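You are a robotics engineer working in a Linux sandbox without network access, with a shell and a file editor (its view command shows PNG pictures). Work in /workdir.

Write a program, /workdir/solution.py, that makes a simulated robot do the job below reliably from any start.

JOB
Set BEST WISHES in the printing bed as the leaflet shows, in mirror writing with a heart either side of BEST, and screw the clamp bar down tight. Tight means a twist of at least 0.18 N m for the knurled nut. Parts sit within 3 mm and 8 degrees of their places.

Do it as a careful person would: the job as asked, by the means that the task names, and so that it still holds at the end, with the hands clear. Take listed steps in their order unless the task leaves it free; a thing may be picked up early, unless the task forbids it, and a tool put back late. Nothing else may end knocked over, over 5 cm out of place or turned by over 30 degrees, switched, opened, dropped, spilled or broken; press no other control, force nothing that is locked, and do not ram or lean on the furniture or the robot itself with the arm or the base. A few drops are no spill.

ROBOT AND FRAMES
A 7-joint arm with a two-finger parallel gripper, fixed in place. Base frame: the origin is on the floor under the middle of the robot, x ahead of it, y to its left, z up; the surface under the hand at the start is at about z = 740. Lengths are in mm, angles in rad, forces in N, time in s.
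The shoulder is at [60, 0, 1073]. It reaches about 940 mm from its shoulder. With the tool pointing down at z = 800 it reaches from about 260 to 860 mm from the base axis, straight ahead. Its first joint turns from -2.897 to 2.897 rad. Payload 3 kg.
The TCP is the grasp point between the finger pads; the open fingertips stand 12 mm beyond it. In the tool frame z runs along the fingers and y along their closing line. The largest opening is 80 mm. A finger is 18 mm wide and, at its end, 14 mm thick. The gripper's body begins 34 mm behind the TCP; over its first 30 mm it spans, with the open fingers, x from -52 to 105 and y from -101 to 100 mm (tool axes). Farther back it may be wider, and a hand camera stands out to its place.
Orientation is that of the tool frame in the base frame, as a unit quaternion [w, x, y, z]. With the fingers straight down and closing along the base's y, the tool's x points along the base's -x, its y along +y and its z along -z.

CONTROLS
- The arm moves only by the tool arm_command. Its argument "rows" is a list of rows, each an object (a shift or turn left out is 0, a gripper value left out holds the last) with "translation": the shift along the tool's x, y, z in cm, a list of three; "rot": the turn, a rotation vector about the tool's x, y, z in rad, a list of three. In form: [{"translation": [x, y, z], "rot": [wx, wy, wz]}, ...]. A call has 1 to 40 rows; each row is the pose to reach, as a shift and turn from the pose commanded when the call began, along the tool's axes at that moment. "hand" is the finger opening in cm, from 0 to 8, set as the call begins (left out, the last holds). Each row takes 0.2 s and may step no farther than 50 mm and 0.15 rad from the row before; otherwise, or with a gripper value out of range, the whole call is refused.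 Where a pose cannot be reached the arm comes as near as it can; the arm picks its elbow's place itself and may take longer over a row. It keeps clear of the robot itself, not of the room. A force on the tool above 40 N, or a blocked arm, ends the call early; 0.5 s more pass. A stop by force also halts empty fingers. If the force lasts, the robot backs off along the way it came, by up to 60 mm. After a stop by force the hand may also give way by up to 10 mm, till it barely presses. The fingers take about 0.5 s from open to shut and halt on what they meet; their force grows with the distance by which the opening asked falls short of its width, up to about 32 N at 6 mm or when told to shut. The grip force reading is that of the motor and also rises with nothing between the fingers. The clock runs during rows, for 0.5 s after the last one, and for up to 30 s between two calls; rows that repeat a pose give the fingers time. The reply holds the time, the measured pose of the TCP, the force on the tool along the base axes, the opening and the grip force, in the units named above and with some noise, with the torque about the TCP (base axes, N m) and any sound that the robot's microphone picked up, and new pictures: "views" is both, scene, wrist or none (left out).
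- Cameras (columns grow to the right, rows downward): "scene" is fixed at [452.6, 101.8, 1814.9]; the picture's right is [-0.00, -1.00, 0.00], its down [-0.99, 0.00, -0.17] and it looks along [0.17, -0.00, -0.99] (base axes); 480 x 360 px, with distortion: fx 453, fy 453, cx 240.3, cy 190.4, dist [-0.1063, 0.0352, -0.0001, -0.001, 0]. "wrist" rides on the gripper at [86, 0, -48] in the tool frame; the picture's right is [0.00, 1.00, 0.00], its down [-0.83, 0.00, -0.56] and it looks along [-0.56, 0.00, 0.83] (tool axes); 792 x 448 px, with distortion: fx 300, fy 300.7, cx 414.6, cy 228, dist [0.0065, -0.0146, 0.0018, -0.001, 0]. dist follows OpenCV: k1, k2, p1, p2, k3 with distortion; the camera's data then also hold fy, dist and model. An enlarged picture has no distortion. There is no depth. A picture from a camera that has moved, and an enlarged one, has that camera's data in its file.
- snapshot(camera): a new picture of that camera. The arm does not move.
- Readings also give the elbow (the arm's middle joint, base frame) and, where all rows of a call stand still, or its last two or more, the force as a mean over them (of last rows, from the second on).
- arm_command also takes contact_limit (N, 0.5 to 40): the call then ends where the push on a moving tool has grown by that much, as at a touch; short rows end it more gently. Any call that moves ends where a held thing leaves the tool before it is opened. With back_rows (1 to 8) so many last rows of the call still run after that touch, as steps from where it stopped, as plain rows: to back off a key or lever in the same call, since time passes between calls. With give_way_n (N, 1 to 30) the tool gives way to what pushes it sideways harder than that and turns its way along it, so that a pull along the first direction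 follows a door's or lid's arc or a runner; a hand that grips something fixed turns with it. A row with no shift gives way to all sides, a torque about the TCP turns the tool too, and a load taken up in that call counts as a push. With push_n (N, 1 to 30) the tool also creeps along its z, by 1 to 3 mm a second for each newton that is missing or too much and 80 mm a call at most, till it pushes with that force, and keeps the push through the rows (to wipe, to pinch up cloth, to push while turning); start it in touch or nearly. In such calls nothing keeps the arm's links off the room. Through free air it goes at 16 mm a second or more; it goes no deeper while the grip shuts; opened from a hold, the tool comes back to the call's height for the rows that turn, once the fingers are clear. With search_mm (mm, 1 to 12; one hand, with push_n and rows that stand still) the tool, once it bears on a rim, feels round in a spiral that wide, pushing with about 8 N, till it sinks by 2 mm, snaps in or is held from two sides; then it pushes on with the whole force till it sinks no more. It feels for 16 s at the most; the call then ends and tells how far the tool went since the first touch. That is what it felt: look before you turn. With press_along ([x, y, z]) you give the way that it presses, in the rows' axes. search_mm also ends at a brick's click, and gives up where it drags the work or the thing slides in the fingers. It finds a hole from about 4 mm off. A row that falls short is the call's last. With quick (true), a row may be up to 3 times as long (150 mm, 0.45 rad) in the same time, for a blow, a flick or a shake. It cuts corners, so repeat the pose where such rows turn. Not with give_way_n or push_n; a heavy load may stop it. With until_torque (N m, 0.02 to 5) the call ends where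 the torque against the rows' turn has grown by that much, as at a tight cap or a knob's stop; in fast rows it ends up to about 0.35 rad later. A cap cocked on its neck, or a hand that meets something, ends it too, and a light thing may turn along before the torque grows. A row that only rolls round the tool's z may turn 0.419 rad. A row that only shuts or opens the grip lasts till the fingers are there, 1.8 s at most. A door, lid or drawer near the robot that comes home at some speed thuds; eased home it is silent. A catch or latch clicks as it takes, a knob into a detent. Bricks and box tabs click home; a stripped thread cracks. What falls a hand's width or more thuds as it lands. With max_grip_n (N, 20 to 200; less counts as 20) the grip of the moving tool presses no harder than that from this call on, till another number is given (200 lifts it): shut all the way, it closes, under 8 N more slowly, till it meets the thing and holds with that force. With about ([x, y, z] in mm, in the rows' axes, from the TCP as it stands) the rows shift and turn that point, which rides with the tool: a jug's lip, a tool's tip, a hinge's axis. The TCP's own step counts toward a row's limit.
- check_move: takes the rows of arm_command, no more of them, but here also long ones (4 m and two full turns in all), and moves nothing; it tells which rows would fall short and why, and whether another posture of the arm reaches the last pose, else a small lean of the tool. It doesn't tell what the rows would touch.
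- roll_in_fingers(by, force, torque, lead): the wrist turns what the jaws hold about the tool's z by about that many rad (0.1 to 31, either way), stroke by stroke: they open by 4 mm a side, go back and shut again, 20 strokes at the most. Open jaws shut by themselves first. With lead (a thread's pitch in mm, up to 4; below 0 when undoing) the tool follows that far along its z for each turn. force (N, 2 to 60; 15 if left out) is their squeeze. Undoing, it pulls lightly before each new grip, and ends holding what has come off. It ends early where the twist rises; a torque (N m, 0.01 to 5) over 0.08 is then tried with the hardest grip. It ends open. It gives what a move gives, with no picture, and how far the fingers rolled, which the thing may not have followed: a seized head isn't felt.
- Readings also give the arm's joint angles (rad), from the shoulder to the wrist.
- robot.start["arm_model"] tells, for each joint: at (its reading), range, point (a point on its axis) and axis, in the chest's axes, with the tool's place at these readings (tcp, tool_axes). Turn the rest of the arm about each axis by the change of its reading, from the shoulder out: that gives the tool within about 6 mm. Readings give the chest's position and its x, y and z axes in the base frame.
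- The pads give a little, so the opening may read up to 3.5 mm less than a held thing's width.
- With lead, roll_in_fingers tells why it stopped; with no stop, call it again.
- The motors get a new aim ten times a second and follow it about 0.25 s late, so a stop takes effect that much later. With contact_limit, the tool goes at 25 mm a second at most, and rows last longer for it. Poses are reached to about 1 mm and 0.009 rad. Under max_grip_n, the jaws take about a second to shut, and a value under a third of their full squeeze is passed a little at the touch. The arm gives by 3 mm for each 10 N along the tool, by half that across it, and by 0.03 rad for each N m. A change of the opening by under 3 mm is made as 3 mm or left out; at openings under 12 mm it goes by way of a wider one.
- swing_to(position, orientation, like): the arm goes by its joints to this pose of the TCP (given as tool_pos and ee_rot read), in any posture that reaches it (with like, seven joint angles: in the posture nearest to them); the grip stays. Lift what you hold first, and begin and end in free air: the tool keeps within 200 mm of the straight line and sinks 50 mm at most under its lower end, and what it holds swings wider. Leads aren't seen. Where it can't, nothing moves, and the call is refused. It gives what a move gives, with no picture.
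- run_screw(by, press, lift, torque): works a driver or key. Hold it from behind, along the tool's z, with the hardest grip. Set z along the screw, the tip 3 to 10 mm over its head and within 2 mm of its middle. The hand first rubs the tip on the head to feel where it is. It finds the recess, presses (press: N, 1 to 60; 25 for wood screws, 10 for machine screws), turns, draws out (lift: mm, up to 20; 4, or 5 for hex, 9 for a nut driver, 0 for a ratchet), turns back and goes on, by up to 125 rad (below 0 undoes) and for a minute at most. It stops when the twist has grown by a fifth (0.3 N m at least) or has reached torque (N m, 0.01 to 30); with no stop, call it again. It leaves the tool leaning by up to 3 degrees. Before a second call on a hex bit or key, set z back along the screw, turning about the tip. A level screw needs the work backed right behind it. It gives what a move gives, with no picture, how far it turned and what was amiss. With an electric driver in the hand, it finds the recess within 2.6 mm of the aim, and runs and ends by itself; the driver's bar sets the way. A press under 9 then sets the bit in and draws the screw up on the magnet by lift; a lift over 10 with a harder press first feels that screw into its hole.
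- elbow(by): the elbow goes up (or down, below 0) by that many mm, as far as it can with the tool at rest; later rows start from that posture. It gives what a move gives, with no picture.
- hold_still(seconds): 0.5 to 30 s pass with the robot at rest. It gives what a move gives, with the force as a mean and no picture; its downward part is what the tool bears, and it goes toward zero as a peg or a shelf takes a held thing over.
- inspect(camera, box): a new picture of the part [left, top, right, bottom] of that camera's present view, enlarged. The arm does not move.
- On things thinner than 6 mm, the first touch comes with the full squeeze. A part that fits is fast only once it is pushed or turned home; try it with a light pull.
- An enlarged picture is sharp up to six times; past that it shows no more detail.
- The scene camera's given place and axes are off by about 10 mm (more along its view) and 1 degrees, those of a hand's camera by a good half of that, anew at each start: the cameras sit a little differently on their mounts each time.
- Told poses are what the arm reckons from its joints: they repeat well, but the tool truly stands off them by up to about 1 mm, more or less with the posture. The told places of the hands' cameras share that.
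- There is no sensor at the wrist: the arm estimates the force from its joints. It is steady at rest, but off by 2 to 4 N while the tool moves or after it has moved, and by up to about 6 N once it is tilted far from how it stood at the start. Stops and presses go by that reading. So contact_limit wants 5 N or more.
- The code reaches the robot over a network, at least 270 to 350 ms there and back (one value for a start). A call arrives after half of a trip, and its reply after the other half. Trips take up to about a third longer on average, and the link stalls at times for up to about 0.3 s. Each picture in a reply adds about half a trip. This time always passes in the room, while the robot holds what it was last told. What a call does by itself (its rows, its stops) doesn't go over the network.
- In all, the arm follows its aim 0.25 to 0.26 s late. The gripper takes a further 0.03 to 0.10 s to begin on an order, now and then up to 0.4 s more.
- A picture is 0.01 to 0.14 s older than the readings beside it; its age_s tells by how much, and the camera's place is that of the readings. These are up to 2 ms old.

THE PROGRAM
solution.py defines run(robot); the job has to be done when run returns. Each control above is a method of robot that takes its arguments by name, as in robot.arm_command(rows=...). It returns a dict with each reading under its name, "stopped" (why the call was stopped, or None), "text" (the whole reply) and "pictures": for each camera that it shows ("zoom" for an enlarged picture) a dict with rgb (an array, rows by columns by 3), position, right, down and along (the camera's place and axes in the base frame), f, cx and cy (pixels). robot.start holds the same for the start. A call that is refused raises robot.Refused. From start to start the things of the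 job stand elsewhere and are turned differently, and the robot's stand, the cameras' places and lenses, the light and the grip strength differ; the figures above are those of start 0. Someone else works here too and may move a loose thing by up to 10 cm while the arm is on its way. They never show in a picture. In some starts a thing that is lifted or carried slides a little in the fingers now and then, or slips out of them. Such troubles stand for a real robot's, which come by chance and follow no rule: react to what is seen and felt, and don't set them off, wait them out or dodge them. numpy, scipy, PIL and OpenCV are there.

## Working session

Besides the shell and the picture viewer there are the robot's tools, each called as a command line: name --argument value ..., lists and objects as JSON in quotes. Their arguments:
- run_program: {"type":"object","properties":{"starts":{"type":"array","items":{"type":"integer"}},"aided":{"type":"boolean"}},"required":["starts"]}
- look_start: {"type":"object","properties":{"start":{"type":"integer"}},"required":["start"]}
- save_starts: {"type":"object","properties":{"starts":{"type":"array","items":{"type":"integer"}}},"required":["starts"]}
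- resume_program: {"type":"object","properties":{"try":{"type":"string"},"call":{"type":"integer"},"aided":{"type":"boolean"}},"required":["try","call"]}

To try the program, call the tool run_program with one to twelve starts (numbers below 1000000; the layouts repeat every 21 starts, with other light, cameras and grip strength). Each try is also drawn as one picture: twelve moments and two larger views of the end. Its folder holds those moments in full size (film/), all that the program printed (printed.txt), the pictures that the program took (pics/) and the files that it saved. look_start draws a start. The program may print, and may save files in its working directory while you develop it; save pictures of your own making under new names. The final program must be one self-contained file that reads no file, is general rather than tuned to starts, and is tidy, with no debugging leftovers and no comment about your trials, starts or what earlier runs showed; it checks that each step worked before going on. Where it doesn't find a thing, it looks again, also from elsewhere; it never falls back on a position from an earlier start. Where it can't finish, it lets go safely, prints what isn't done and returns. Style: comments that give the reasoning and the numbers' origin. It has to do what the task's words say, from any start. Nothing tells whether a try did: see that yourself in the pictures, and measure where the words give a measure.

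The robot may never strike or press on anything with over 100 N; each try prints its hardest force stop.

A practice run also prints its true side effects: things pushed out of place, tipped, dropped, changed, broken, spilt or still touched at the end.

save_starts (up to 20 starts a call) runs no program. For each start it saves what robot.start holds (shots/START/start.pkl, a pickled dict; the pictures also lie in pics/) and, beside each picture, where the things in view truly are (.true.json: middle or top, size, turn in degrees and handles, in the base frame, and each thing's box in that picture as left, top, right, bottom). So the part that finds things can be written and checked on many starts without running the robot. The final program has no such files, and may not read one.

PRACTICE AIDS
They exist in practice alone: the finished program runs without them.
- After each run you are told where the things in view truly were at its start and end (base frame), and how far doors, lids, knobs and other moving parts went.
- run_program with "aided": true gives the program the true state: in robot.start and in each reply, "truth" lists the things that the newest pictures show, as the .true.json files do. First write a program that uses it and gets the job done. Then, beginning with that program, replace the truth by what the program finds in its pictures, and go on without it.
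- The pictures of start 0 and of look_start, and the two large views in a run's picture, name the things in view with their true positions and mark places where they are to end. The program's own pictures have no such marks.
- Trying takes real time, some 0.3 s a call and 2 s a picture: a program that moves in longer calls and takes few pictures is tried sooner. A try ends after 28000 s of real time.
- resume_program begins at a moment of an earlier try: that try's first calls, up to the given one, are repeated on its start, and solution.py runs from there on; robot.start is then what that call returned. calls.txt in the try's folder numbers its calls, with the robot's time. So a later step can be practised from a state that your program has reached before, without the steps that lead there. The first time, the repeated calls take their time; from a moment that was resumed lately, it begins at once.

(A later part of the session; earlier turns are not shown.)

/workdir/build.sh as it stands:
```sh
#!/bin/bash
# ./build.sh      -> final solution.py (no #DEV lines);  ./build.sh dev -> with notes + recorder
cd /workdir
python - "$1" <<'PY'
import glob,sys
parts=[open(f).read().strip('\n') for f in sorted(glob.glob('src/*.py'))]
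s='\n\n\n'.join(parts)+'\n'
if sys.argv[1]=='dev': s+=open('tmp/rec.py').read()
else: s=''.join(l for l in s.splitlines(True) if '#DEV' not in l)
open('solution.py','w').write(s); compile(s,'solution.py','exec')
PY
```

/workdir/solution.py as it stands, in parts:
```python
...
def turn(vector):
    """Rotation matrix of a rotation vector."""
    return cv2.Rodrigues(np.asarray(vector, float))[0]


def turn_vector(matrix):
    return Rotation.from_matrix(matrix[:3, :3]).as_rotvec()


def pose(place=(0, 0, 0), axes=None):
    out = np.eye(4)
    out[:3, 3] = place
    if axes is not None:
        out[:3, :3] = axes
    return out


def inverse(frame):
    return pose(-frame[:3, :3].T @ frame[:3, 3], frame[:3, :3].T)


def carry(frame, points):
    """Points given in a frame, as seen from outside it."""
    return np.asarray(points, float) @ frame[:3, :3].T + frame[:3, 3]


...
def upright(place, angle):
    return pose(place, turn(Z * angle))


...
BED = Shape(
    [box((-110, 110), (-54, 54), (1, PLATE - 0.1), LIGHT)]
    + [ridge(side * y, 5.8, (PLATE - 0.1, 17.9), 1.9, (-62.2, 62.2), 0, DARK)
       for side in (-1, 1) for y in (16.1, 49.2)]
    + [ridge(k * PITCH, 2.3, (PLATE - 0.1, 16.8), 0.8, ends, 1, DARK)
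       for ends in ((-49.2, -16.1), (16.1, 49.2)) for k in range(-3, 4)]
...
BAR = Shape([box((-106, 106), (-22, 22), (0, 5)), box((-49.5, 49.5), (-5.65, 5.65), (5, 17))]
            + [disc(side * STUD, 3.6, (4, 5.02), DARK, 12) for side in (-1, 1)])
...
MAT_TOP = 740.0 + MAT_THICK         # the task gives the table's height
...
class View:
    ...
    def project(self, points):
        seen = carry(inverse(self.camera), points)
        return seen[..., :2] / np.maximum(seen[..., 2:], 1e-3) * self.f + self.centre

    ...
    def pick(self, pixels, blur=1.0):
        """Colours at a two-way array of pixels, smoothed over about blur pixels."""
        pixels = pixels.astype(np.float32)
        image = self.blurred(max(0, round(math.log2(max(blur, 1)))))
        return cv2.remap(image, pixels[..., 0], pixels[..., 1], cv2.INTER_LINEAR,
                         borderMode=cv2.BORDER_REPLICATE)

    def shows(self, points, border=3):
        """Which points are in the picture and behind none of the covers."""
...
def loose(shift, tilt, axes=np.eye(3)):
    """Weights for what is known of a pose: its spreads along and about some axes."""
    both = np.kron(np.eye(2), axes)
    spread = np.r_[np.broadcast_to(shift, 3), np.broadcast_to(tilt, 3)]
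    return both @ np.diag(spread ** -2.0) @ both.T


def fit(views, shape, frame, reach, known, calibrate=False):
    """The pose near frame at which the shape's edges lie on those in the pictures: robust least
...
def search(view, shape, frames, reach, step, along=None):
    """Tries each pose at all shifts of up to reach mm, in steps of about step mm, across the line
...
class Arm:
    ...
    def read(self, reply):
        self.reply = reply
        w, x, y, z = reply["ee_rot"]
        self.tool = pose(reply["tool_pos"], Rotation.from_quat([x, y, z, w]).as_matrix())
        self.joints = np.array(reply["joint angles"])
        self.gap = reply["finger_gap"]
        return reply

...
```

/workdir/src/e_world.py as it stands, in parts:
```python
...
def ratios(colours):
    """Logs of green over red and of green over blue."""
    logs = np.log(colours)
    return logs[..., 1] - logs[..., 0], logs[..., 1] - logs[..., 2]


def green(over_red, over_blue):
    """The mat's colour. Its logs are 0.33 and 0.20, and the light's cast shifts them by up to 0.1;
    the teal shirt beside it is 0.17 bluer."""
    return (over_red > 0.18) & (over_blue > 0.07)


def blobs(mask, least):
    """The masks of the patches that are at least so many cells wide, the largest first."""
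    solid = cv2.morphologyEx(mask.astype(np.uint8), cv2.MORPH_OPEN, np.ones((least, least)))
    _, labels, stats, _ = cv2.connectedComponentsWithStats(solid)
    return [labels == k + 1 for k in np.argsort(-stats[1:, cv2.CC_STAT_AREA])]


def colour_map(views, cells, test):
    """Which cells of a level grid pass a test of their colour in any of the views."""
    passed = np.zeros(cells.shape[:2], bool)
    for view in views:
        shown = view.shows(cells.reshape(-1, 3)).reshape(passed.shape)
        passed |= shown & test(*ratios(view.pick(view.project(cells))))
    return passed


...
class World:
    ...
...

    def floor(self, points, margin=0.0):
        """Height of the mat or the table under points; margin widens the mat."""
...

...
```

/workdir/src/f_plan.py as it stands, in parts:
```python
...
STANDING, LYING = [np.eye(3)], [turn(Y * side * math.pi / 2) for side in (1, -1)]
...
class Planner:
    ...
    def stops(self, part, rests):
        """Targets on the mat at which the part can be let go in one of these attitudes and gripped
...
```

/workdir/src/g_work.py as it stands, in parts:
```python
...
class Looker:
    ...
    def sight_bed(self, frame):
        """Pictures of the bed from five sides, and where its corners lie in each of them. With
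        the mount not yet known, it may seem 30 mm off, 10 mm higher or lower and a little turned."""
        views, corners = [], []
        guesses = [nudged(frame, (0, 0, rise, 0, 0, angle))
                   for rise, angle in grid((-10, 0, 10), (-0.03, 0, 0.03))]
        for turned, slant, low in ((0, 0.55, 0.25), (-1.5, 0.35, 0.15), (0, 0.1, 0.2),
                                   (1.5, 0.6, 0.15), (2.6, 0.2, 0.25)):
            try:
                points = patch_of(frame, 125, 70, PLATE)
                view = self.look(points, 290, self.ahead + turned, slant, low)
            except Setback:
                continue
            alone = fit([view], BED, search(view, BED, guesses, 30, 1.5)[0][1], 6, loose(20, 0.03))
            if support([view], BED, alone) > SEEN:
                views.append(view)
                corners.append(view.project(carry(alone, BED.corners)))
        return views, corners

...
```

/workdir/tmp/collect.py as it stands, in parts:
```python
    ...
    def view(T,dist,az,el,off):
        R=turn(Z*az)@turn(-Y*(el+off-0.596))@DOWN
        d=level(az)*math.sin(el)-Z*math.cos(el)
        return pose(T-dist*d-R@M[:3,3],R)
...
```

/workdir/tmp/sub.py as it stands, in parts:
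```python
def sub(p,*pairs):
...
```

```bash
            view = self.look(patch_of(frame, 135, 80, 20), 270, self.ahead + turned, 0.3, 0.25)
            guesses = [nudged(frame, (0, 0, 0, 0, 0, angle)) for angle in span(-0.12, 0.12, 0.015)]
            hidden = view.but([(self.load.solid, self.load.frame)] if self.load else [])
            if self.follow_bed(view, search(hidden, BED, guesses, 30, 1.2, -Z)[0][1], 4):
                return view
        raise Setback("the printing bed can't be found")

    # --- the loose parts ---

    def survey(self, turned, needed):
        """Finds the loose parts anew, from twelve pictures that overlap. While one of the needed
        names is missing, what these leave unexplained gets a close look, from the mat outward."""
        world, views, examined = self.world, [], []
        for row, y in enumerate((-270, -65, 140)):
            for x in (-390, -130, 130, 390)[::(-1) ** row]:
                points = patch_of(world.mat @ pose((x, y, 0)), 195, 125, 10)
                try:
                    views.append(self.look(points, 380, self.ahead + turned, 0.15, 0.22))
                except Setback as setback:
                    print(f"Setback: {setback}")
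        world.strangers = []
        world.map_cloth(views)
        if "bar" in needed:
            self.locate_bar(views)
        for view in views:
            places = world.unexplained(view)
            self.notice(view, [place for place in places if aloof(place, self.mistakes, 20)])
        places = [place for view in views for place in world.unexplained(view)]
        for place in sorted(places, key=lambda place: max(world.off_mat(place), 0)):
            missing = any(len(world.named(name)) < needed.count(name) for name in needed)
            if missing and aloof(place, examined, 25) and aloof(place, world.small_ones(), 15):
                examined.append(place)
                self.examine(place)
        note("found", " ".join("%s(%.0f,%.0f)" % (part.name, *part.middle[:2]) for part in world.parts if not part.seat), "strangers", np.array(world.strangers))  #DEV

    def notice(self, view, places):
        """Adds the parts that stand upright at these places, in full view."""
        world = self.world
        for place in places:
            if view.shows(around(place, 20)).all() and aloof(place, world.small_ones(), 20):
                score, part = world.standing_at(view, place)
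                # On top of other things, a fit at the wrong height can score 0.45.
                enough = SEEN if len(world.levels(place)) == 1 else 0.5
                if score > enough and part.name and world.has_room(part):
                    world.parts.append(part)

    def locate_bar(self, views):
        """The bar may lie aslant, by up to 0.3 rad, over the mat's edge or on other things."""
        rough = self.world.find_bar(views)
        tilts = grid(span(-0.3, 0.3, 0.15), span(-0.225, 0.225, 0.075), (-0.05, 0, 0.05))
        for turned in (0.3, -1.3, 1.9) if rough is not None else ():
            view = self.look(patch_of(rough, 130, 55, 8), 295, heading(rough[:3, 3]) + turned, 0.5)
            view = view.but([(LEAFLET, self.world.leaflet)])
            guesses = search(view, BAR, [rough @ pose(axes=turn(tilt)) for tilt in tilts], 25, 2)
            frames = [fit([view], BAR, frame, 6, loose((9, 9, 25), 0.3)) for _, frame in guesses[:3]]
            score, part = best_of([view], BAR, frames)
            note("bar %.2f" % score, part.middle, part.frame[2, :3])  #DEV
            if score > 0.5:
                self.world.parts.append(part)
                return

    def examine(self, place):
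        """Close looks from several sides at something that a survey couldn't explain. The first
        tells whether it is nothing, or stands upright; the others find and read what lies there."""
        world, views, part = self.world, [], None
        for turned in (0.3, -1.3, 1.7, 3.0):
            try:
                views.append(self.look(around(place, 50), 215, heading(place) + turned, 0.55, 0.1))
            except Setback:
                continue
            if len(views) == 1:
                near, count = world.unexplained_near(views[0], place, 35, 50), len(world.parts)
                self.notice(views[0], near)
                note("  examine", place, len(near), [p.name for p in world.parts[count:]])  #DEV
                if not near or len(world.parts) > count:
                    return
                place = np.mean(near, axis=0) - Z * 8       # lying, its middle is that much lower
                continue
            if part:
                score, part = judge([view.but(world.covers()) for view in views], BLOCK, part.frame)
            else:
                score, part = world.lying_at(views[-2:], place)
            # The best of thousands of poses has to do better than a single fit.
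            part = part if score > 0.44 and world.has_room(part) else None
            note("   lying %.2f" % score, part and (part.name, part.middle, part.frame[2, :3]))  #DEV
            if part and part.name:
                break
        if part:
            world.parts.append(part)
        elif BED.distance(carry(inverse(self.bed.frame), place[None]))[0] > 25:
            world.strangers.append(place)
E
cd tmp && python - <<'E'
from sub import sub
sub('e_world.py',
('''    def floor(self, points, margin=0.0):
        """Height of the mat or the table under points; margin widens the mat."""
        inside = (abs(carry(inverse(self.mat), points)[..., :2]) < MAT_HALF + margin).all(axis=-1)
        return np.where(inside, MAT_TOP, MAT_TOP - MAT_THICK)
''','''    def off_mat(self, points):
        """How far beyond the mat's edges points lie; below 0 within them."""
        return (abs(carry(inverse(self.mat), points)[..., :2]) - MAT_HALF).max(axis=-1)

    def floor(self, points, margin=0.0):
        """Height of the mat or the table under points; margin widens the mat."""
        return np.where(self.off_mat(points) < margin, MAT_TOP, MAT_TOP - MAT_THICK)
'''),
('''        off = self.floor(cells, margin=15) < MAT_TOP
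''','''        off = self.off_mat(cells) >= 15
'''),
('''    def refit(self''','''    def unexplained_near(self, view, place, reach, shown):
        """Those within reach of a place, from a cutting that shows so much round it."""
        places = self.unexplained(view.aimed(place, shown, 0.7))
        return [other for other in places if math.dist(other, place) < reach]

    def refit(self'''),
('''class World:''','''def best_of(views, shape, frames):
    """The best (score, part) among some poses of a shape."""
    return max((judge(views, shape, frame) for frame in frames), key=lambda guess: guess[0])


class World:'''))
E
cd /workdir && cat > src/h_job.py <<'E'
# ---------------------------------------------------------------------------
# The job.
# ---------------------------------------------------------------------------

# The leaflet's rows from above, left to right as seen from the robot; all glyphs point away from it.
FAR_ROW = ("heart", "T", "S", "E", "B", "heart")
NEAR_ROW = ("S", "E", "H", "S", "I", "W")
NUT_ON, NUT_HOME = STUD_TOP - 2, SPACER_TOP + 5     # a nut sinks 2 mm before its thread takes
NUT_WIDTH, NUT_GAP = 26.2, 35.0
TOUCH = 7           # N; the force reading wanders by up to 4 N on the move
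# Tight is 0.18 N m. The arm's estimate of a twist on the move may be 0.12 too high, so a nut is
# snug at 0.3 and is drawn on from there; the pads slip on it at about 0.45.
SNUG, FIRM = 0.3, 0.5


def fills(gap, width):
    """Whether the shut fingers' gap is that of a thing so wide: the pads give by up to 3.5 mm."""
    return width - 3.6 < gap < width + 1.5


class Seat:
    """Where a part belongs in the bed's frame, in each of the turns that look alike."""

    def __init__(self, name, place):
        count = {"H": 2, "I": 2, "bar": 2, "nut": 12}.get(name, 1)
        self.name = name
        self.frames = [upright(place, 2 * math.pi * k / count) for k in range(count)]

    def nearest(self, frame):
        return min(self.frames, key=lambda own: apart(own, frame)[1])


class Job(Looker):
    """The leaflet's steps: the far row, the near row, the bar and the nuts."""

    def __init__(self, robot):
        super().__init__(robot)
        # Mirror writing reads from right to left.
        rows = [[Seat(name, ((2.5 - k) * PITCH, y, PLATE)) for k, name in enumerate(reversed(row))]
                for row, y in ((FAR_ROW, ROW), (NEAR_ROW, -ROW))]
        self.studs = [Seat("nut", (x, 0, NUT_HOME)) for x in (STUD, -STUD)]
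        self.steps = [*rows, [Seat("bar", (0, 0, SPACER_TOP))], self.studs]
        self.dragged = None     # where the bed was left after it had been pulled nearer

    def open_steps(self):
        filled = [part.seat for part in self.world.seated]
        steps = [[seat for seat in step if seat not in filled] for step in self.steps]
        return [step for step in steps if step]

    def open_seats(self):
        return [seat for step in self.open_steps() for seat in step]

    def work(self):
        """Goes on till all shows seated, or eight setbacks running have brought it no further."""
        setbacks, lost = 0, True
        for _ in range(100):        # 15 parts, and far more second tries than they ever need
            seated = len(self.world.seated)
            try:
                if lost:
                    self.take_stock((0, 0.5, -0.5)[setbacks % 3])
                    lost = False
                self.planner.whim = max(setbacks - 2, 0)
                if self.open_steps():
                    self.advance(self.open_steps()[0])
                elif self.check_seats():
                    return
                if len(self.world.seated) != seated:
                    setbacks = 0
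            # A fit to a picture that shows next to nothing may fail in its numbers, too.
            except (Setback, self.robot.Refused, ValueError, IndexError, cv2.error) as setback:
                print(f"Setback: {setback}")
                isinstance(setback, Setback) or print(__import__("traceback").format_exc())  #DEV
                setbacks, lost = setbacks + 1, True
                if setbacks > 7:
                    return

    def take_stock(self, turned):
        """Forgets the loose parts and finds all anew, looking from a side turned by that angle."""
        self.free_hand()
        if not self.bed:
            self.get_bearings()
        self.world.parts = [self.bed] + self.world.seated
        self.check_seats()
        self.survey(turned, [seat.name for seat in self.open_seats()])
        for seat in self.open_seats():
            for part in self.world.named(seat.name):
                if part.shape is not NUT and self.is_home(part.frame, seat):
                    part.seat = seat

    def is_home(self, frame, seat):
        """Within the task's 3 mm and 8 degrees, less what a fit may be off."""
        frame = inverse(self.bed.frame) @ frame
        distance, angle = apart(frame, seat.nearest(frame))
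        return distance < 2.5 and (frame[2, 2] > 0.99 if seat.name == "nut" else angle < 0.12)

    def home_of(self, part, seat):
        """The pose in a seat that is nearest to the part's own."""
        return self.bed.frame @ seat.nearest(inverse(self.bed.frame) @ part.frame)

    def shows_home(self, view, part, seat):
        """Whether the picture shows the right part right down in its seat, the right way round."""
        view = view.but(self.world.covers(part))
        frame = fit([view], part.shape, self.home_of(part, seat), 1.5, loose((1, 1, 0.5), 0.02))
        score, seen = judge([view], part.shape, frame, trust=0.3)
        # Its neighbours hide much of it, so it may score less than a part that stands free.
        good = score > 0.3 and seen.name in (seat.name, None) and self.is_home(seen.frame, seat)
        note("   home %s %.2f" % (seen.name, score), (inverse(self.home_of(part, seat)) @ seen.frame)[:3, 3], np.array(getattr(seen, "dbg", [0] * 4))[1:4] * 100, "" if good else "NOT HOME") if not good or not part.seat else None  #DEV
        return good

    def check_seats(self):
        """Looks whether all that was seated still is; what shows amiss twice is forgotten."""
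        view = self.locate_bed()
        amiss = [part for part in self.world.seated if not self.shows_home(view, part, part.seat)]
        if amiss:
            view = self.look(carry(self.bed.frame, BED.corners), 250, self.ahead + 1.2, 0.2, 0.25)
            self.follow_bed(view, self.bed.frame, 3)
            amiss = [part for part in amiss if not self.shows_home(view, part, part.seat)]
            self.world.parts = [part for part in self.world.parts if part not in amiss]
        self.check_studs(view.but(self.world.covers(self.bed)))
        return not amiss

    def check_studs(self, view):
        """Takes note of nuts that sit on a stud, at any height, and haven't been drawn tight."""
        for seat in self.studs:
            if seat in self.open_seats():
                home, known = self.bed.frame @ seat.frames[0], loose((0.5, 0.5, 2), 0.03)
                frames = [fit([view], NUT, shifted(home, Z * rise), 2, known)
                          for rise in range(-4, 9, 3)]
                score, nut = best_of([view], NUT, frames)
                note("   stud %.2f" % score, nut.middle)  #DEV
                if score > 0.5:     # a bare spacer is a light disc, too
                    self.world.parts.append(nut)

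    # --- choosing what to do next ---

    def goals(self, seat):
        lift = Z * (NUT_ON - NUT_HOME) * (seat.name == "nut")
        return [Target(shifted(self.bed.frame @ frame, lift), 0, None) for frame in seat.frames]

    def advance(self, seats):
        """Makes one move toward filling one of the seats."""
        world, planner = self.world, self.planner
        for seat in seats if seats[0].name == "nut" else ():
            for nut in world.named("nut"):
                x, y, z = (inverse(self.bed.frame @ seat.frames[0]) @ nut.frame)[:3, 3]
                if math.hypot(x, y) < 4 and -4 < z < STUD_TOP - NUT_HOME + 2:
                    return self.grip_on_stud(nut, seat)     # a pull on it could lift the bed
        self.make_room()
        wanted = [(seat, part) for seat in seats for part in world.named(seat.name)]
        # A block whose glyph is hidden may be a missing one; set upright, it can be read.
        wanted += [(seat, part) for seat in seats for part in world.named(None)
                   if seat.name in GLYPHS and not world.named(seat.name)]
        names = " or ".join(seat.name for seat in seats)
        if not wanted:
            raise Setback(f"no {names} can be found")
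        for boldness, (seat, part) in itertools.product(range(4), wanted):
            move = planner.plan(part, self.goals(seat), boldness)
            if move:
                return self.move(part, *move, seat)
        # A part that is needed later may be in the way. The spare blocks have to stay put.
        later = {part for seat in self.open_seats() for part in world.named(seat.name)}
        places = [part.middle for _, part in wanted]
        places += [self.goals(seat)[0].frame[:3, 3] for seat in seats]
        for part in later:
            if any(0 < math.dist(part.middle, place) < 45 + part.shape.radius for place in places):
                stops = planner.stops(part, STANDING)
                for move in planner.moves(part, part.frame, grips_of(part.shape), stops):
                    return self.move(part, *move, None)
        raise Setback(f"no {names} can be reached")

    def make_room(self):
        """Slides the bed a little, once, if it lies too far off or too near the leaflet. The grip
        is across the rails of its near row, which the bar would cover."""
        bed, planner, arm = self.bed, self.planner, self.arm
        covered = any(part.shape is BAR for part in self.world.seated)
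        dragged = self.dragged is not None and apart(self.dragged, bed.frame)[0] < 15
        if covered or dragged or planner.hardship(bed.frame) < 0.75:
            return
        goal = planner.better_place(bed)
        if goal is None:
            return
        grips = [Grip(downward((0, -ROW, PLATE + 13.5), angle), 38.9, 47.9, 0, False)
                 for angle in (0, math.pi)]
        for grip, _ in planner.moves(bed, bed.frame, grips, [Target(goal, 0, goal)]):
            note("drag", (inverse(bed.frame) @ goal)[:3, 3])  #DEV
            self.travel(above(bed.frame @ grip.hold), grip.opening)
            if not self.follow_bed(self.picture(bed.corners), bed.frame, 3):
                raise Setback("the bed has moved")
            self.clasp(bed.frame @ grip.hold, grip)
            way = between(arm.aim, goal @ inverse(bed.frame) @ arm.aim, 4, 0.02)
            self.go(way, contact_limit=25)      # it slides at about 9 N
            self.world.shift(bed, arm.tool @ inverse(grip.hold))
            self.let_go(grip.opening)
            self.locate_bed()
            self.dragged = bed.frame
            return

    # --- taking and setting down ---

    def lower(self, goal, slow=6.0):
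        """Comes down to a pose, the last mm slowly, till it touches. Gives how far short it ends."""
        near = above(goal, min(slow, self.arm.aim[2, 3] - goal[2, 3]))
        self.go(between(self.arm.aim, near) + between(near, goal, 2), contact_limit=TOUCH)
        return self.arm.tool[2, 3] - goal[2, 3]

    def clasp(self, tool, grip):
        """Comes down round a thing from above it, and shuts the fingers on it."""
        arm = self.arm
        self.go(between(arm.aim, above(tool, HOVER - 4)))
        if self.lower(tool) > 2.5:
            raise Setback("the fingers met something on their way down")
        self.go([arm.aim], 0)
        note("   clasp", self.arm.gap, difference(self.arm.tool, tool)[:3])  #DEV
        if not (fills(arm.gap, grip.width) if grip.width else 8 < arm.gap < grip.opening - 4):
            raise Setback(f"the fingers shut to a gap of {arm.gap} mm")

    def open_fingers(self, gap):
        """A stop by force halts the fingers wherever they are, so they are told again."""
        for _ in range(3):
            if not self.go([self.arm.aim], gap):
                return

    def let_go(self, gap):
        self.load = None
        self.open_fingers(gap)
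        self.go(between(self.arm.aim, above(self.arm.aim), 14))

    def glance_round(self, view, place):
        """Takes note of what has come to stand near a place since the survey."""
        self.notice(view, self.world.unexplained_near(view, place, 70, 75))

    def confirm(self, part, grip):
        """From right above a part, fits and reads it afresh; tells whether the grip is still good."""
        world, planner, shape = self.world, self.planner, part.shape
        self.travel(above(part.frame @ grip.hold), grip.opening)
        view = self.picture(np.vstack([part.corners, around(part.middle, 45)]))
        alone = view.but(world.covers(part))
        guesses = [nudged(part.frame, (0, 0, 0, 0, 0, mm / shape.radius))
                   for mm in ([0] if shape is NUT else range(-5, 6))]
        frame = world.refit([alone], shape, search(alone, shape, guesses, 8, 0.7, -Z)[0][1], 2)
        score, seen = judge([alone], shape, frame, trust=0.1)
        note("   hover %s %.2f" % (seen.name, score), seen.middle - part.middle, "%.1f deg" % np.degrees(apart(seen.frame, part.frame)[1]), np.array(getattr(seen, "dbg", [0] * 4))[1:4] * 100)  #DEV
        if score < SEEN:
            self.mistakes.append(part.middle)
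            raise Setback(f"the {part.name or 'block'} isn't where it was")
        if shape is NUT:        # its turn doesn't show, and doesn't matter
            seen.frame = seen.frame @ upright(0 * Z, turn_vector(inverse(seen.frame) @ part.frame)[2])
        same = seen.name in (part.name, None) and apart(seen.frame, part.frame)[1] < 0.4
        part.name, part.frame = seen.name or part.name, seen.frame
        self.glance_round(view, part.middle)
        effort = planner.efforts(planner.gauge(part), [part.frame @ grip.hold], [grip.opening], 1)
        return same and np.isfinite(effort[0])

    def move(self, part, grip, target, seat):
        """Takes a part to its seat, or to a stop on the mat."""
        note("move", part.name, part.middle, "w%s/%.0f" % (grip.width, grip.opening), grip.hold[:3, 3], "lean %.0f>%.0f" % tuple(np.degrees(leans(np.array([part.frame, target.frame]) @ grip.hold))), "seat" if target.rest is None else "stop", "t=%.0f" % self.arm.reply["clock"])  #DEV
        if not self.confirm(part, grip):
            return
        if target.rest is None and part.name != seat.name:
            raise Setback("a block can't be read")
        self.clasp(part.frame @ grip.hold, grip)
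        # The pads square and centre the part; along them, it is where the hand's error left it.
        error = inverse(part.frame @ grip.hold) @ self.arm.tool
        hold = grip.hold @ pose(error[:3, 3] * (1, 0, 1), turn(Y * turn_vector(error)[1]))
        self.load, self.grip = part, grip._replace(hold=hold)
        if self.go(between(self.arm.aim, above(self.arm.aim), 7)):
            raise Setback(f"the {part.name} can't be lifted")
        if target.rest is None:
            self.set_in(seat, inverse(self.bed.frame) @ target.frame)
        else:
            self.set_aside(target)

    def study_load(self):
        """Fits the part in the fingers, and tells whether it shows. It can have slid only along the
        pads and turned only about their closing line. Such a pose has to show better than the one
        that it was taken in, and the more so the more it is turned: a turn that hides a shaded
        face gains up to 0.5 a rad by that alone."""
        part, shape = self.load, self.load.shape
        view = self.picture(np.vstack([part.corners, around(part.middle, 22)]))
        tool, held = self.arm.tool, inverse(self.grip.hold)

        def rated(frame, reach, shift, swing):
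            known = loose((shift, 0.3, shift), (0.005, swing, 0.005), tool[:3, :3])
            frame = fit([view], shape, frame, reach, known)
            return judge([view], shape, frame)[0], frame

        def merit(entry):
            return entry[0] - 0.7 * apart(entry[1], part.frame)[1]

        slides = [pose((x, 0, z), turn(Y * swing / shape.radius))
                  for x, z, swing in grid((-4, 0, 4), (0, 4, 8), (-10, -5, 0, 5, 10))]
        kept = rated(part.frame, 1.5, 0.5, 0.02)
        slid = max((rated(tool @ slide @ held, 3, 4, 0.15) for slide in slides), key=merit)
        score, frame = slid if merit(slid) > merit(kept) + 0.04 else kept
        note("   load", *[x for s, f in (kept, slid) for d in [difference(f, part.frame)] for x in ("%.2f" % s, d[:3] @ tool[:3, :3], "%.1f |" % np.degrees(d[3:] @ tool[:3, 1]))], self.arm.gap, "SLID" if frame is slid[1] else "")  #DEV
        if score > SEEN:
            part.frame, self.grip = frame, self.grip._replace(hold=inverse(frame) @ tool)
        return score > SEEN

    def can_reach(self, frame):
        """Whether the load can be brought to that pose, and let go of there."""
        room, tool = self.planner.gauge(self.load), frame @ self.grip.hold
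        gaps = self.arm.gap, self.grip.opening
        return np.isfinite(self.planner.efforts(room, [tool, tool], gaps, least=0)).all()

    def any_stop(self):
        """A target on the mat for the load as it is held, upright if that can be; or None."""
        part, planner = self.load, self.planner
        others = planner.stops(part, LYING + [part.frame[:3, :3]])
        stops = planner.stops(part, STANDING) + [stop._replace(cost=stop.cost + 3) for stop in others]
        return next(planner.moves(part, None, [self.grip], stops), (None, None))[1]

    def set_aside(self, target=None):
        """Sets the load down on the mat: at the target if that can still be, else wherever it can."""
        part = self.load
        for _ in range(3):
            target = target or self.any_stop()
            if target is None:
                break
            self.travel(above(target.frame @ self.grip.hold))
            if self.grip.width:
                self.study_load()
            place = target.frame[:3, 3]
            self.glance_round(self.picture(around(place, 60)), place)
            near = carry(inverse(target.rest), self.world.obstacles(part))
            if self.can_reach(target.frame) and part.solid.distance(near).min() > -1:
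                self.lower(shifted(target.frame @ self.grip.hold, -0.3 * Z), 10)
                self.let_go(self.grip.opening + WIDER)
                part.frame = target.rest
                return
            target = None
        raise Setback(f"there is no place to set the {part.name} down")

    def feel_in(self):
        """Presses lightly on a rim and feels round for the way in. Tells whether it found one."""
        down = list(-self.arm.tool[2, :3])
        reply = self.robot.arm_command(rows=[{}] * 3, push_n=8, search_mm=3, press_along=down)
        note("   feel", reply["tool_pos"], reply["force"], (reply["stopped"] or "")[:60])  #DEV
        return self.arm.restart(reply)["stopped"] is not None

    def insert(self, goal, sure):
        """Lowers the load from above into its place, and tells whether it got there to within
        3.5 mm: the tool's true height is off by up to 1 mm both here and where the part was taken.
        Unless the load's height in the fingers is sure, its way in is felt for in any case."""
        arm, name = self.arm, self.load.name
        entry = {"bar": STUD_TOP - SPACER_TOP, "nut": 2}.get(name, 10)  # where it may meet a rim
        self.go(between(arm.aim, above(goal, HOVER - 4)))
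        if self.lower(above(goal, entry + 4), 4) >= 2:
            return False
        # The joints stick a little; the miss stays the same on the rest of the way down.
        miss = difference(above(goal, entry + 4), arm.tool)[:3] * (1, 1, 0)
        self.lower(shifted(goal, miss - 2 * Z), entry + 6)
        note("   lowered miss", miss[:3], "short %.1f" % (self.arm.tool - goal)[2, 3], self.arm.reply["force"])  #DEV
        sunk = sure and (arm.tool - goal)[2, 3] < min(0.8 * entry, 3.5) or self.feel_in()
        return sunk and (arm.tool - goal)[2, 3] < 3.5

    def set_in(self, seat, place):
        """Brings the load over its place in the bed, sees both from there, and lowers it."""
        part, bed, taken = self.load, self.bed, self.grip.hold
        for _ in range(4):
            self.travel(above(bed.frame @ place @ self.grip.hold))
            if not self.study_load():
                break
            if not self.follow_bed(self.picture(bed.corners), bed.frame, 3):
                self.locate_bed()
                continue
            if not self.can_reach(bed.frame @ place):
                return self.set_aside()
            goal = bed.frame @ place @ self.grip.hold
            # How far a nut has slid in the fingers is less sure than its rim is high.
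            if self.insert(goal, part.shape is not NUT or apart(taken, self.grip.hold)[0] < 1.8):
                return self.screw(part, seat) if part.shape is NUT else self.release(part, seat)
            self.go(between(self.arm.aim, above(goal), 10))
        raise Setback(f"the {part.name} won't go into its place")

    def release(self, part, seat, gap=None):
        """Lets go of a part in its seat, and looks whether it is home."""
        self.let_go(gap or self.grip.opening)
        view = self.picture(np.vstack([part.corners, self.bed.corners]))
        if not (self.follow_bed(view, self.bed.frame, 3) and self.shows_home(view, part, seat)):
            if not self.shows_home(self.locate_bed(), part, seat):
                raise Setback(f"the {part.name} isn't home")
        part.seat, part.frame = seat, self.home_of(part, seat)

    # --- the nuts ---

    def grip_on_stud(self, nut, seat):
        """Takes hold of a nut that already sits on its stud, and screws it down."""
        x, y, _ = (self.bed.frame @ seat.frames[0])[:3, 3]
        nut.frame = upright((x, y, nut.frame[2, 3]), 0)
        grips = [grip for grip in grips_of(NUT) if grip.final]
        for grip, _ in self.planner.moves(nut, nut.frame, grips, [Target(nut.frame, 0, None)]):
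            self.confirm(nut, grip)
            self.clasp(upright(nut.frame[:3, 3], 0) @ grip.hold, grip)
            return self.screw(nut, seat)
        raise Setback("the nut on its stud can't be reached")

    def twist(self, torque):
        """Turns the gripped nut along its thread (M6, 1 mm a turn), till the last joint ends or the
        torque is met. Gives the angle at which it was met, or inf."""
        arm, first = self.arm, self.arm.joints[6]
        angles = span(0, max(arm.chain.high[6] - first, 0), 0.13)
        path = [arm.aim @ upright(Z * angle / (2 * math.pi), angle) for angle in angles]
        stop = self.go(path, until_torque=torque)
        note("   twist", torque, "%.1f" % (arm.joints[6] - first), bool(stop), arm.tool[:3, 3], arm.gap, "%.2f" % arm.joints[2])  #DEV
        return arm.joints[6] - first if "torque" in (stop or "") else math.inf

    def grip_anew(self, place):
        """Opens, rolls back as far as the last joint goes, and shuts again, upright at a place."""
        arm = self.arm
        self.open_fingers(NUT_GAP)
        angles = span(0, arm.joints[6] - arm.chain.low[6], 0.4)     # a rolling row may turn 0.419
        self.go([arm.aim @ upright(0 * Z, -angle) for angle in angles])
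        self.go(between(arm.aim, downward(place, heading(-arm.aim[:3, 0])), 3))
        self.go([arm.aim], 0)

    def screw(self, nut, seat):
        """Runs the nut down stroke by stroke with the hardest grip. The first nut tips the bar,
        whose other end rises by 2 mm, so the twist may grow slowly: a nut counts as tight once it
        has been snug from the start, and drawn on from there, in three strokes running."""
        arm, self.load, drawn = self.arm, None, 0
        # At this height the pads span the nut wherever it is, and clear the bar's raised end.
        place = np.r_[arm.aim[:2, 3], self.bed.frame[2, 3] + NUT_HOME + 17.5]
        for count in range(24):
            if count:
                self.grip_anew(place)
            if not fills(arm.gap, NUT_WIDTH):
                raise Setback("the nut isn't between the fingers")
            snug_at = self.twist(SNUG)
            if snug_at < math.inf:
                self.twist(FIRM)
            drawn = drawn + 1 if snug_at < 1.5 else 0
            if drawn >= 3 and count >= 11:      # the thread takes 41 rad, or up to ten strokes
                nut.frame = self.bed.frame @ seat.frames[0]
                return self.release(nut, seat, NUT_GAP)
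        raise Setback("the nut doesn't draw tight")

    def free_hand(self):
        """After a setback: sets down what is held, or opens the fingers a little, and rises."""
        arm = self.arm
        if self.load:
            try:
                self.go(between(arm.aim, above(arm.aim, 20), 10))
                return self.set_aside()
            except Setback:
                pass
        if self.load:       # no good place: it is set down on whatever is below
            self.lower(shifted(arm.aim, Z * (MAT_TOP - self.load.corners[:, 2].min())), 20)
        if arm.tool[2, 3] < MAT_TOP + 110:
            gripping = arm.reply["gripper_force"] > 5 and arm.gap > 3
            self.let_go(min(arm.gap + 6, WIDE) if gripping else None)


def run(robot):
    job = Job(robot)
    try:
        job.work()
    finally:
        try:
            job.free_hand()
        except (Setback, robot.Refused) as setback:
            print(f"The hand couldn't be freed: {setback}")
    if job.open_seats():
        print("Not done:", ", ".join(seat.name for seat in job.open_seats()))
    else:
        print("The type is set and the clamp bar is screwed down.")
E
./build.sh && awk 'length>100 {print FNR": "length": "$0}' solution.py; cd tmp; (python regress.py 028_start20 & python regress.py 028_start13; wait)
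```

```text
1384: 101:             if distance < 43 and room > 4 and world.floor(carry(goal, BED.corners)).min() == MAT_TOP:
1568: 101:         the mount not yet known, it may seem 30 mm off, 10 mm higher or lower and a little turned."""
1682: 101:             frames = [fit([view], BAR, frame, 6, loose((9, 9, 25), 0.3)) for _, frame in guesses[:3]]
1722: 101: # The leaflet's rows from above, left to right as seen from the robot; all glyphs point away from it.
1914: 101:         """Comes down to a pose, the last mm slowly, till it touches. Gives how far short it ends."""
1945: 102:         """From right above a part, fits and reads it afresh; tells whether the grip is still good."""
1958: 102:             seen.frame = seen.frame @ upright(0 * Z, turn_vector(inverse(seen.frame) @ part.frame)[2])
2019: 102:         stops = planner.stops(part, STANDING) + [stop._replace(cost=stop.cost + 3) for stop in others]
2023: 102:         """Sets the load down on the mat: at the target if that can still be, else wherever it can."""
028_start13 calls 475 of 475 75 s
Setback: the fingers met something on their way down
028_start20 calls 574 of 574 110 s
```

```bash
cd /workdir/tmp && python - <<'E'
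from sub import sub
sub('f_plan.py',('''            if distance < 43 and room > 4 and world.floor(carry(goal, BED.corners)).min() == MAT_TOP:
''','''            if distance < 43 and room > 4 and world.off_mat(carry(goal, BED.corners)).max() < 0:
'''))
sub('g_work.py',
('''        """Pictures of the bed from five sides, and where its corners lie in each of them. With
        the mount not yet known, it may seem 30 mm off, 10 mm higher or lower and a little turned."""
''','''        """Pictures of the bed from five sides, and where its corners lie in each of them. While
        the mount isn't known, it may seem 30 mm aside, 10 mm higher or lower, and turned."""
'''),
('''            guesses = search(view, BAR, [rough @ pose(axes=turn(tilt)) for tilt in tilts], 25, 2)
            frames = [fit([view], BAR, frame, 6, loose((9, 9, 25), 0.3)) for _, frame in guesses[:3]]
''','''            found = search(view, BAR, [rough @ pose(axes=turn(tilt)) for tilt in tilts], 25, 2)
            frames = [fit([view], BAR, frame, 6, loose((9, 9, 25), 0.3)) for _, frame in found[:3]]
'''))
sub('h_job.py',
('''# The leaflet's rows from above, left to right as seen from the robot; all glyphs point away from it.
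''','''# The leaflet's rows from above, left to right as seen from the robot; the glyphs' tops point away.
'''),
('''till it touches. Gives how far short it ends."""''','''till it touches. Gives the mm left."""'''),
('''"""From right above a part, fits and reads it afresh; tells whether the grip is still good."""''','''"""From right above a part, fits and reads it afresh; tells whether the grip still suits."""'''.replace('whether','if')),
('''            seen.frame = seen.frame @ upright(0 * Z, turn_vector(inverse(seen.frame) @ part.frame)[2])
''','''            back = turn_vector(inverse(seen.frame) @ part.frame)[2]
            seen.frame = seen.frame @ upright(0 * Z, back)
'''),
('''        stops = planner.stops(part, STANDING) + [stop._replace(cost=stop.cost + 3) for stop in others]
''','''        stops = planner.stops(part, STANDING)
        stops += [stop._replace(cost=stop.cost + 3) for stop in others]
'''),
('''"""Sets the load down on the mat: at the target if that can still be, else wherever it can."""''','''"""Sets the load down on the mat: at the target if that can still be, or else anywhere."""'''))
sub('e_world.py',
(('''def green(''','''def blobs('''),'''def green(over_red, over_blue):
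    """The mat's colour. Its logs are 0.33 and 0.20, which the light's cast shifts by up to 0.1. The
    teal shirt beside it is 0.2 bluer, so the line between the two goes by the mat as it shows."""
    tinted = (over_red > 0.18) & (over_blue > 0.03)
    return tinted & (over_blue > np.median(over_blue[tinted]) - 0.12) if tinted.any() else tinted


'''),
('''        passed |= shown & test(*ratios(view.pick(view.project(cells))))
''','''        passed[shown] |= test(*ratios(view.pick(view.project(cells))[shown]))
'''))
E
cd /workdir && ./build.sh && awk 'length>100 {print FNR": "length": "$0}' solution.py; python - <<'E'
import ast,collections,re
src=open('/workdir/solution.py').read(); t=ast.parse(src)
words=collections.Counter(n.id for n in ast.walk(t) if isinstance(n,ast.Name) and isinstance(n.ctx,ast.Load))
words.update(n.attr for n in ast.walk(t) if isinstance(n,ast.Attribute) and isinstance(n.ctx,ast.Load))
for n in ast.walk(t):
    if isinstance(n,(ast.FunctionDef,ast.ClassDef)) and not words[n.name] and not n.name.startswith('__'): print('unused def',n.name)
    if isinstance(n,ast.alias) and not words[(n.asname or n.name)]: print('unused import',n.name)
    if isinstance(n,ast.Attribute) and isinstance(n.ctx,ast.Store) and not words[n.attr]: print('unused attr',n.attr)
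    if isinstance(n,ast.FunctionDef):
        used={m.id for m in ast.walk(n) if isinstance(m,ast.Name) and isinstance(m.ctx,ast.Load)}
        for m in ast.walk(n):
            if isinstance(m,ast.Name) and isinstance(m.ctx,ast.Store) and m.id not in used and m.id!='_': print('unused local',n.name,m.id)
        for a in n.args.args:
            if a.arg not in used and a.arg!='self': print('unused arg',n.name,a.arg)
for n in t.body:
    if isinstance(n,ast.Assign):
        for m in ast.walk(n):
            if isinstance(m,ast.Name) and isinstance(m.ctx,ast.Store) and not words[m.id]: print('unused const',m.id)
print(len(src.splitlines()))
E
grep -n -i -E "\bstarts?\b|trial|\bruns?\b|debug" solution.py | grep -E '#|"""' ; python tmp/col.py | head -4
```

```text
2175
218:# The bed: x runs along the rows, to the right as seen from the robot; y points away from it.
446:    how clear it is, from 0 to 1. Edges that run another way or step the wrong way don't count."""
643:    """Places at that height where sharp edges run in all directions within a block's size.
695:    """The arm's joints after robot.start["arm_model"], for many postures at once."""
754:        None if a joint would run out of its range."""
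1209:    """The pose from which the tool comes down: as upright a way as runs along the pads."""
1391:        """Poses a row apart from start to goal, over all that lies about; or None. The tool turns
1455:        """Runs a path, with the fingers set to gap mm. Gives the reason of a stop, or None."""
2127:        """Runs the nut down stroke by stroke with the hardest grip. The first nut tips the bar,
2129:        has been snug from the start, and drawn on from there, in three strokes running."""
n L W npts r10 r50 b10 b50 bright barR barB
[   0.    840.    334.3  2793.      0.24    0.28    0.11    0.11   77.12    0.3    -0.93]
[ 508.    865.    345.58 3851.      0.29    0.33    0.19    0.2   115.98    0.44   -0.51]
[ 539.    898.32  390.   3939.      0.35    0.39    0.25    0.27  148.09    0.74    0.13]
```

```bash
cd /workdir && ./build.sh dev
```

```text
(no output)
```

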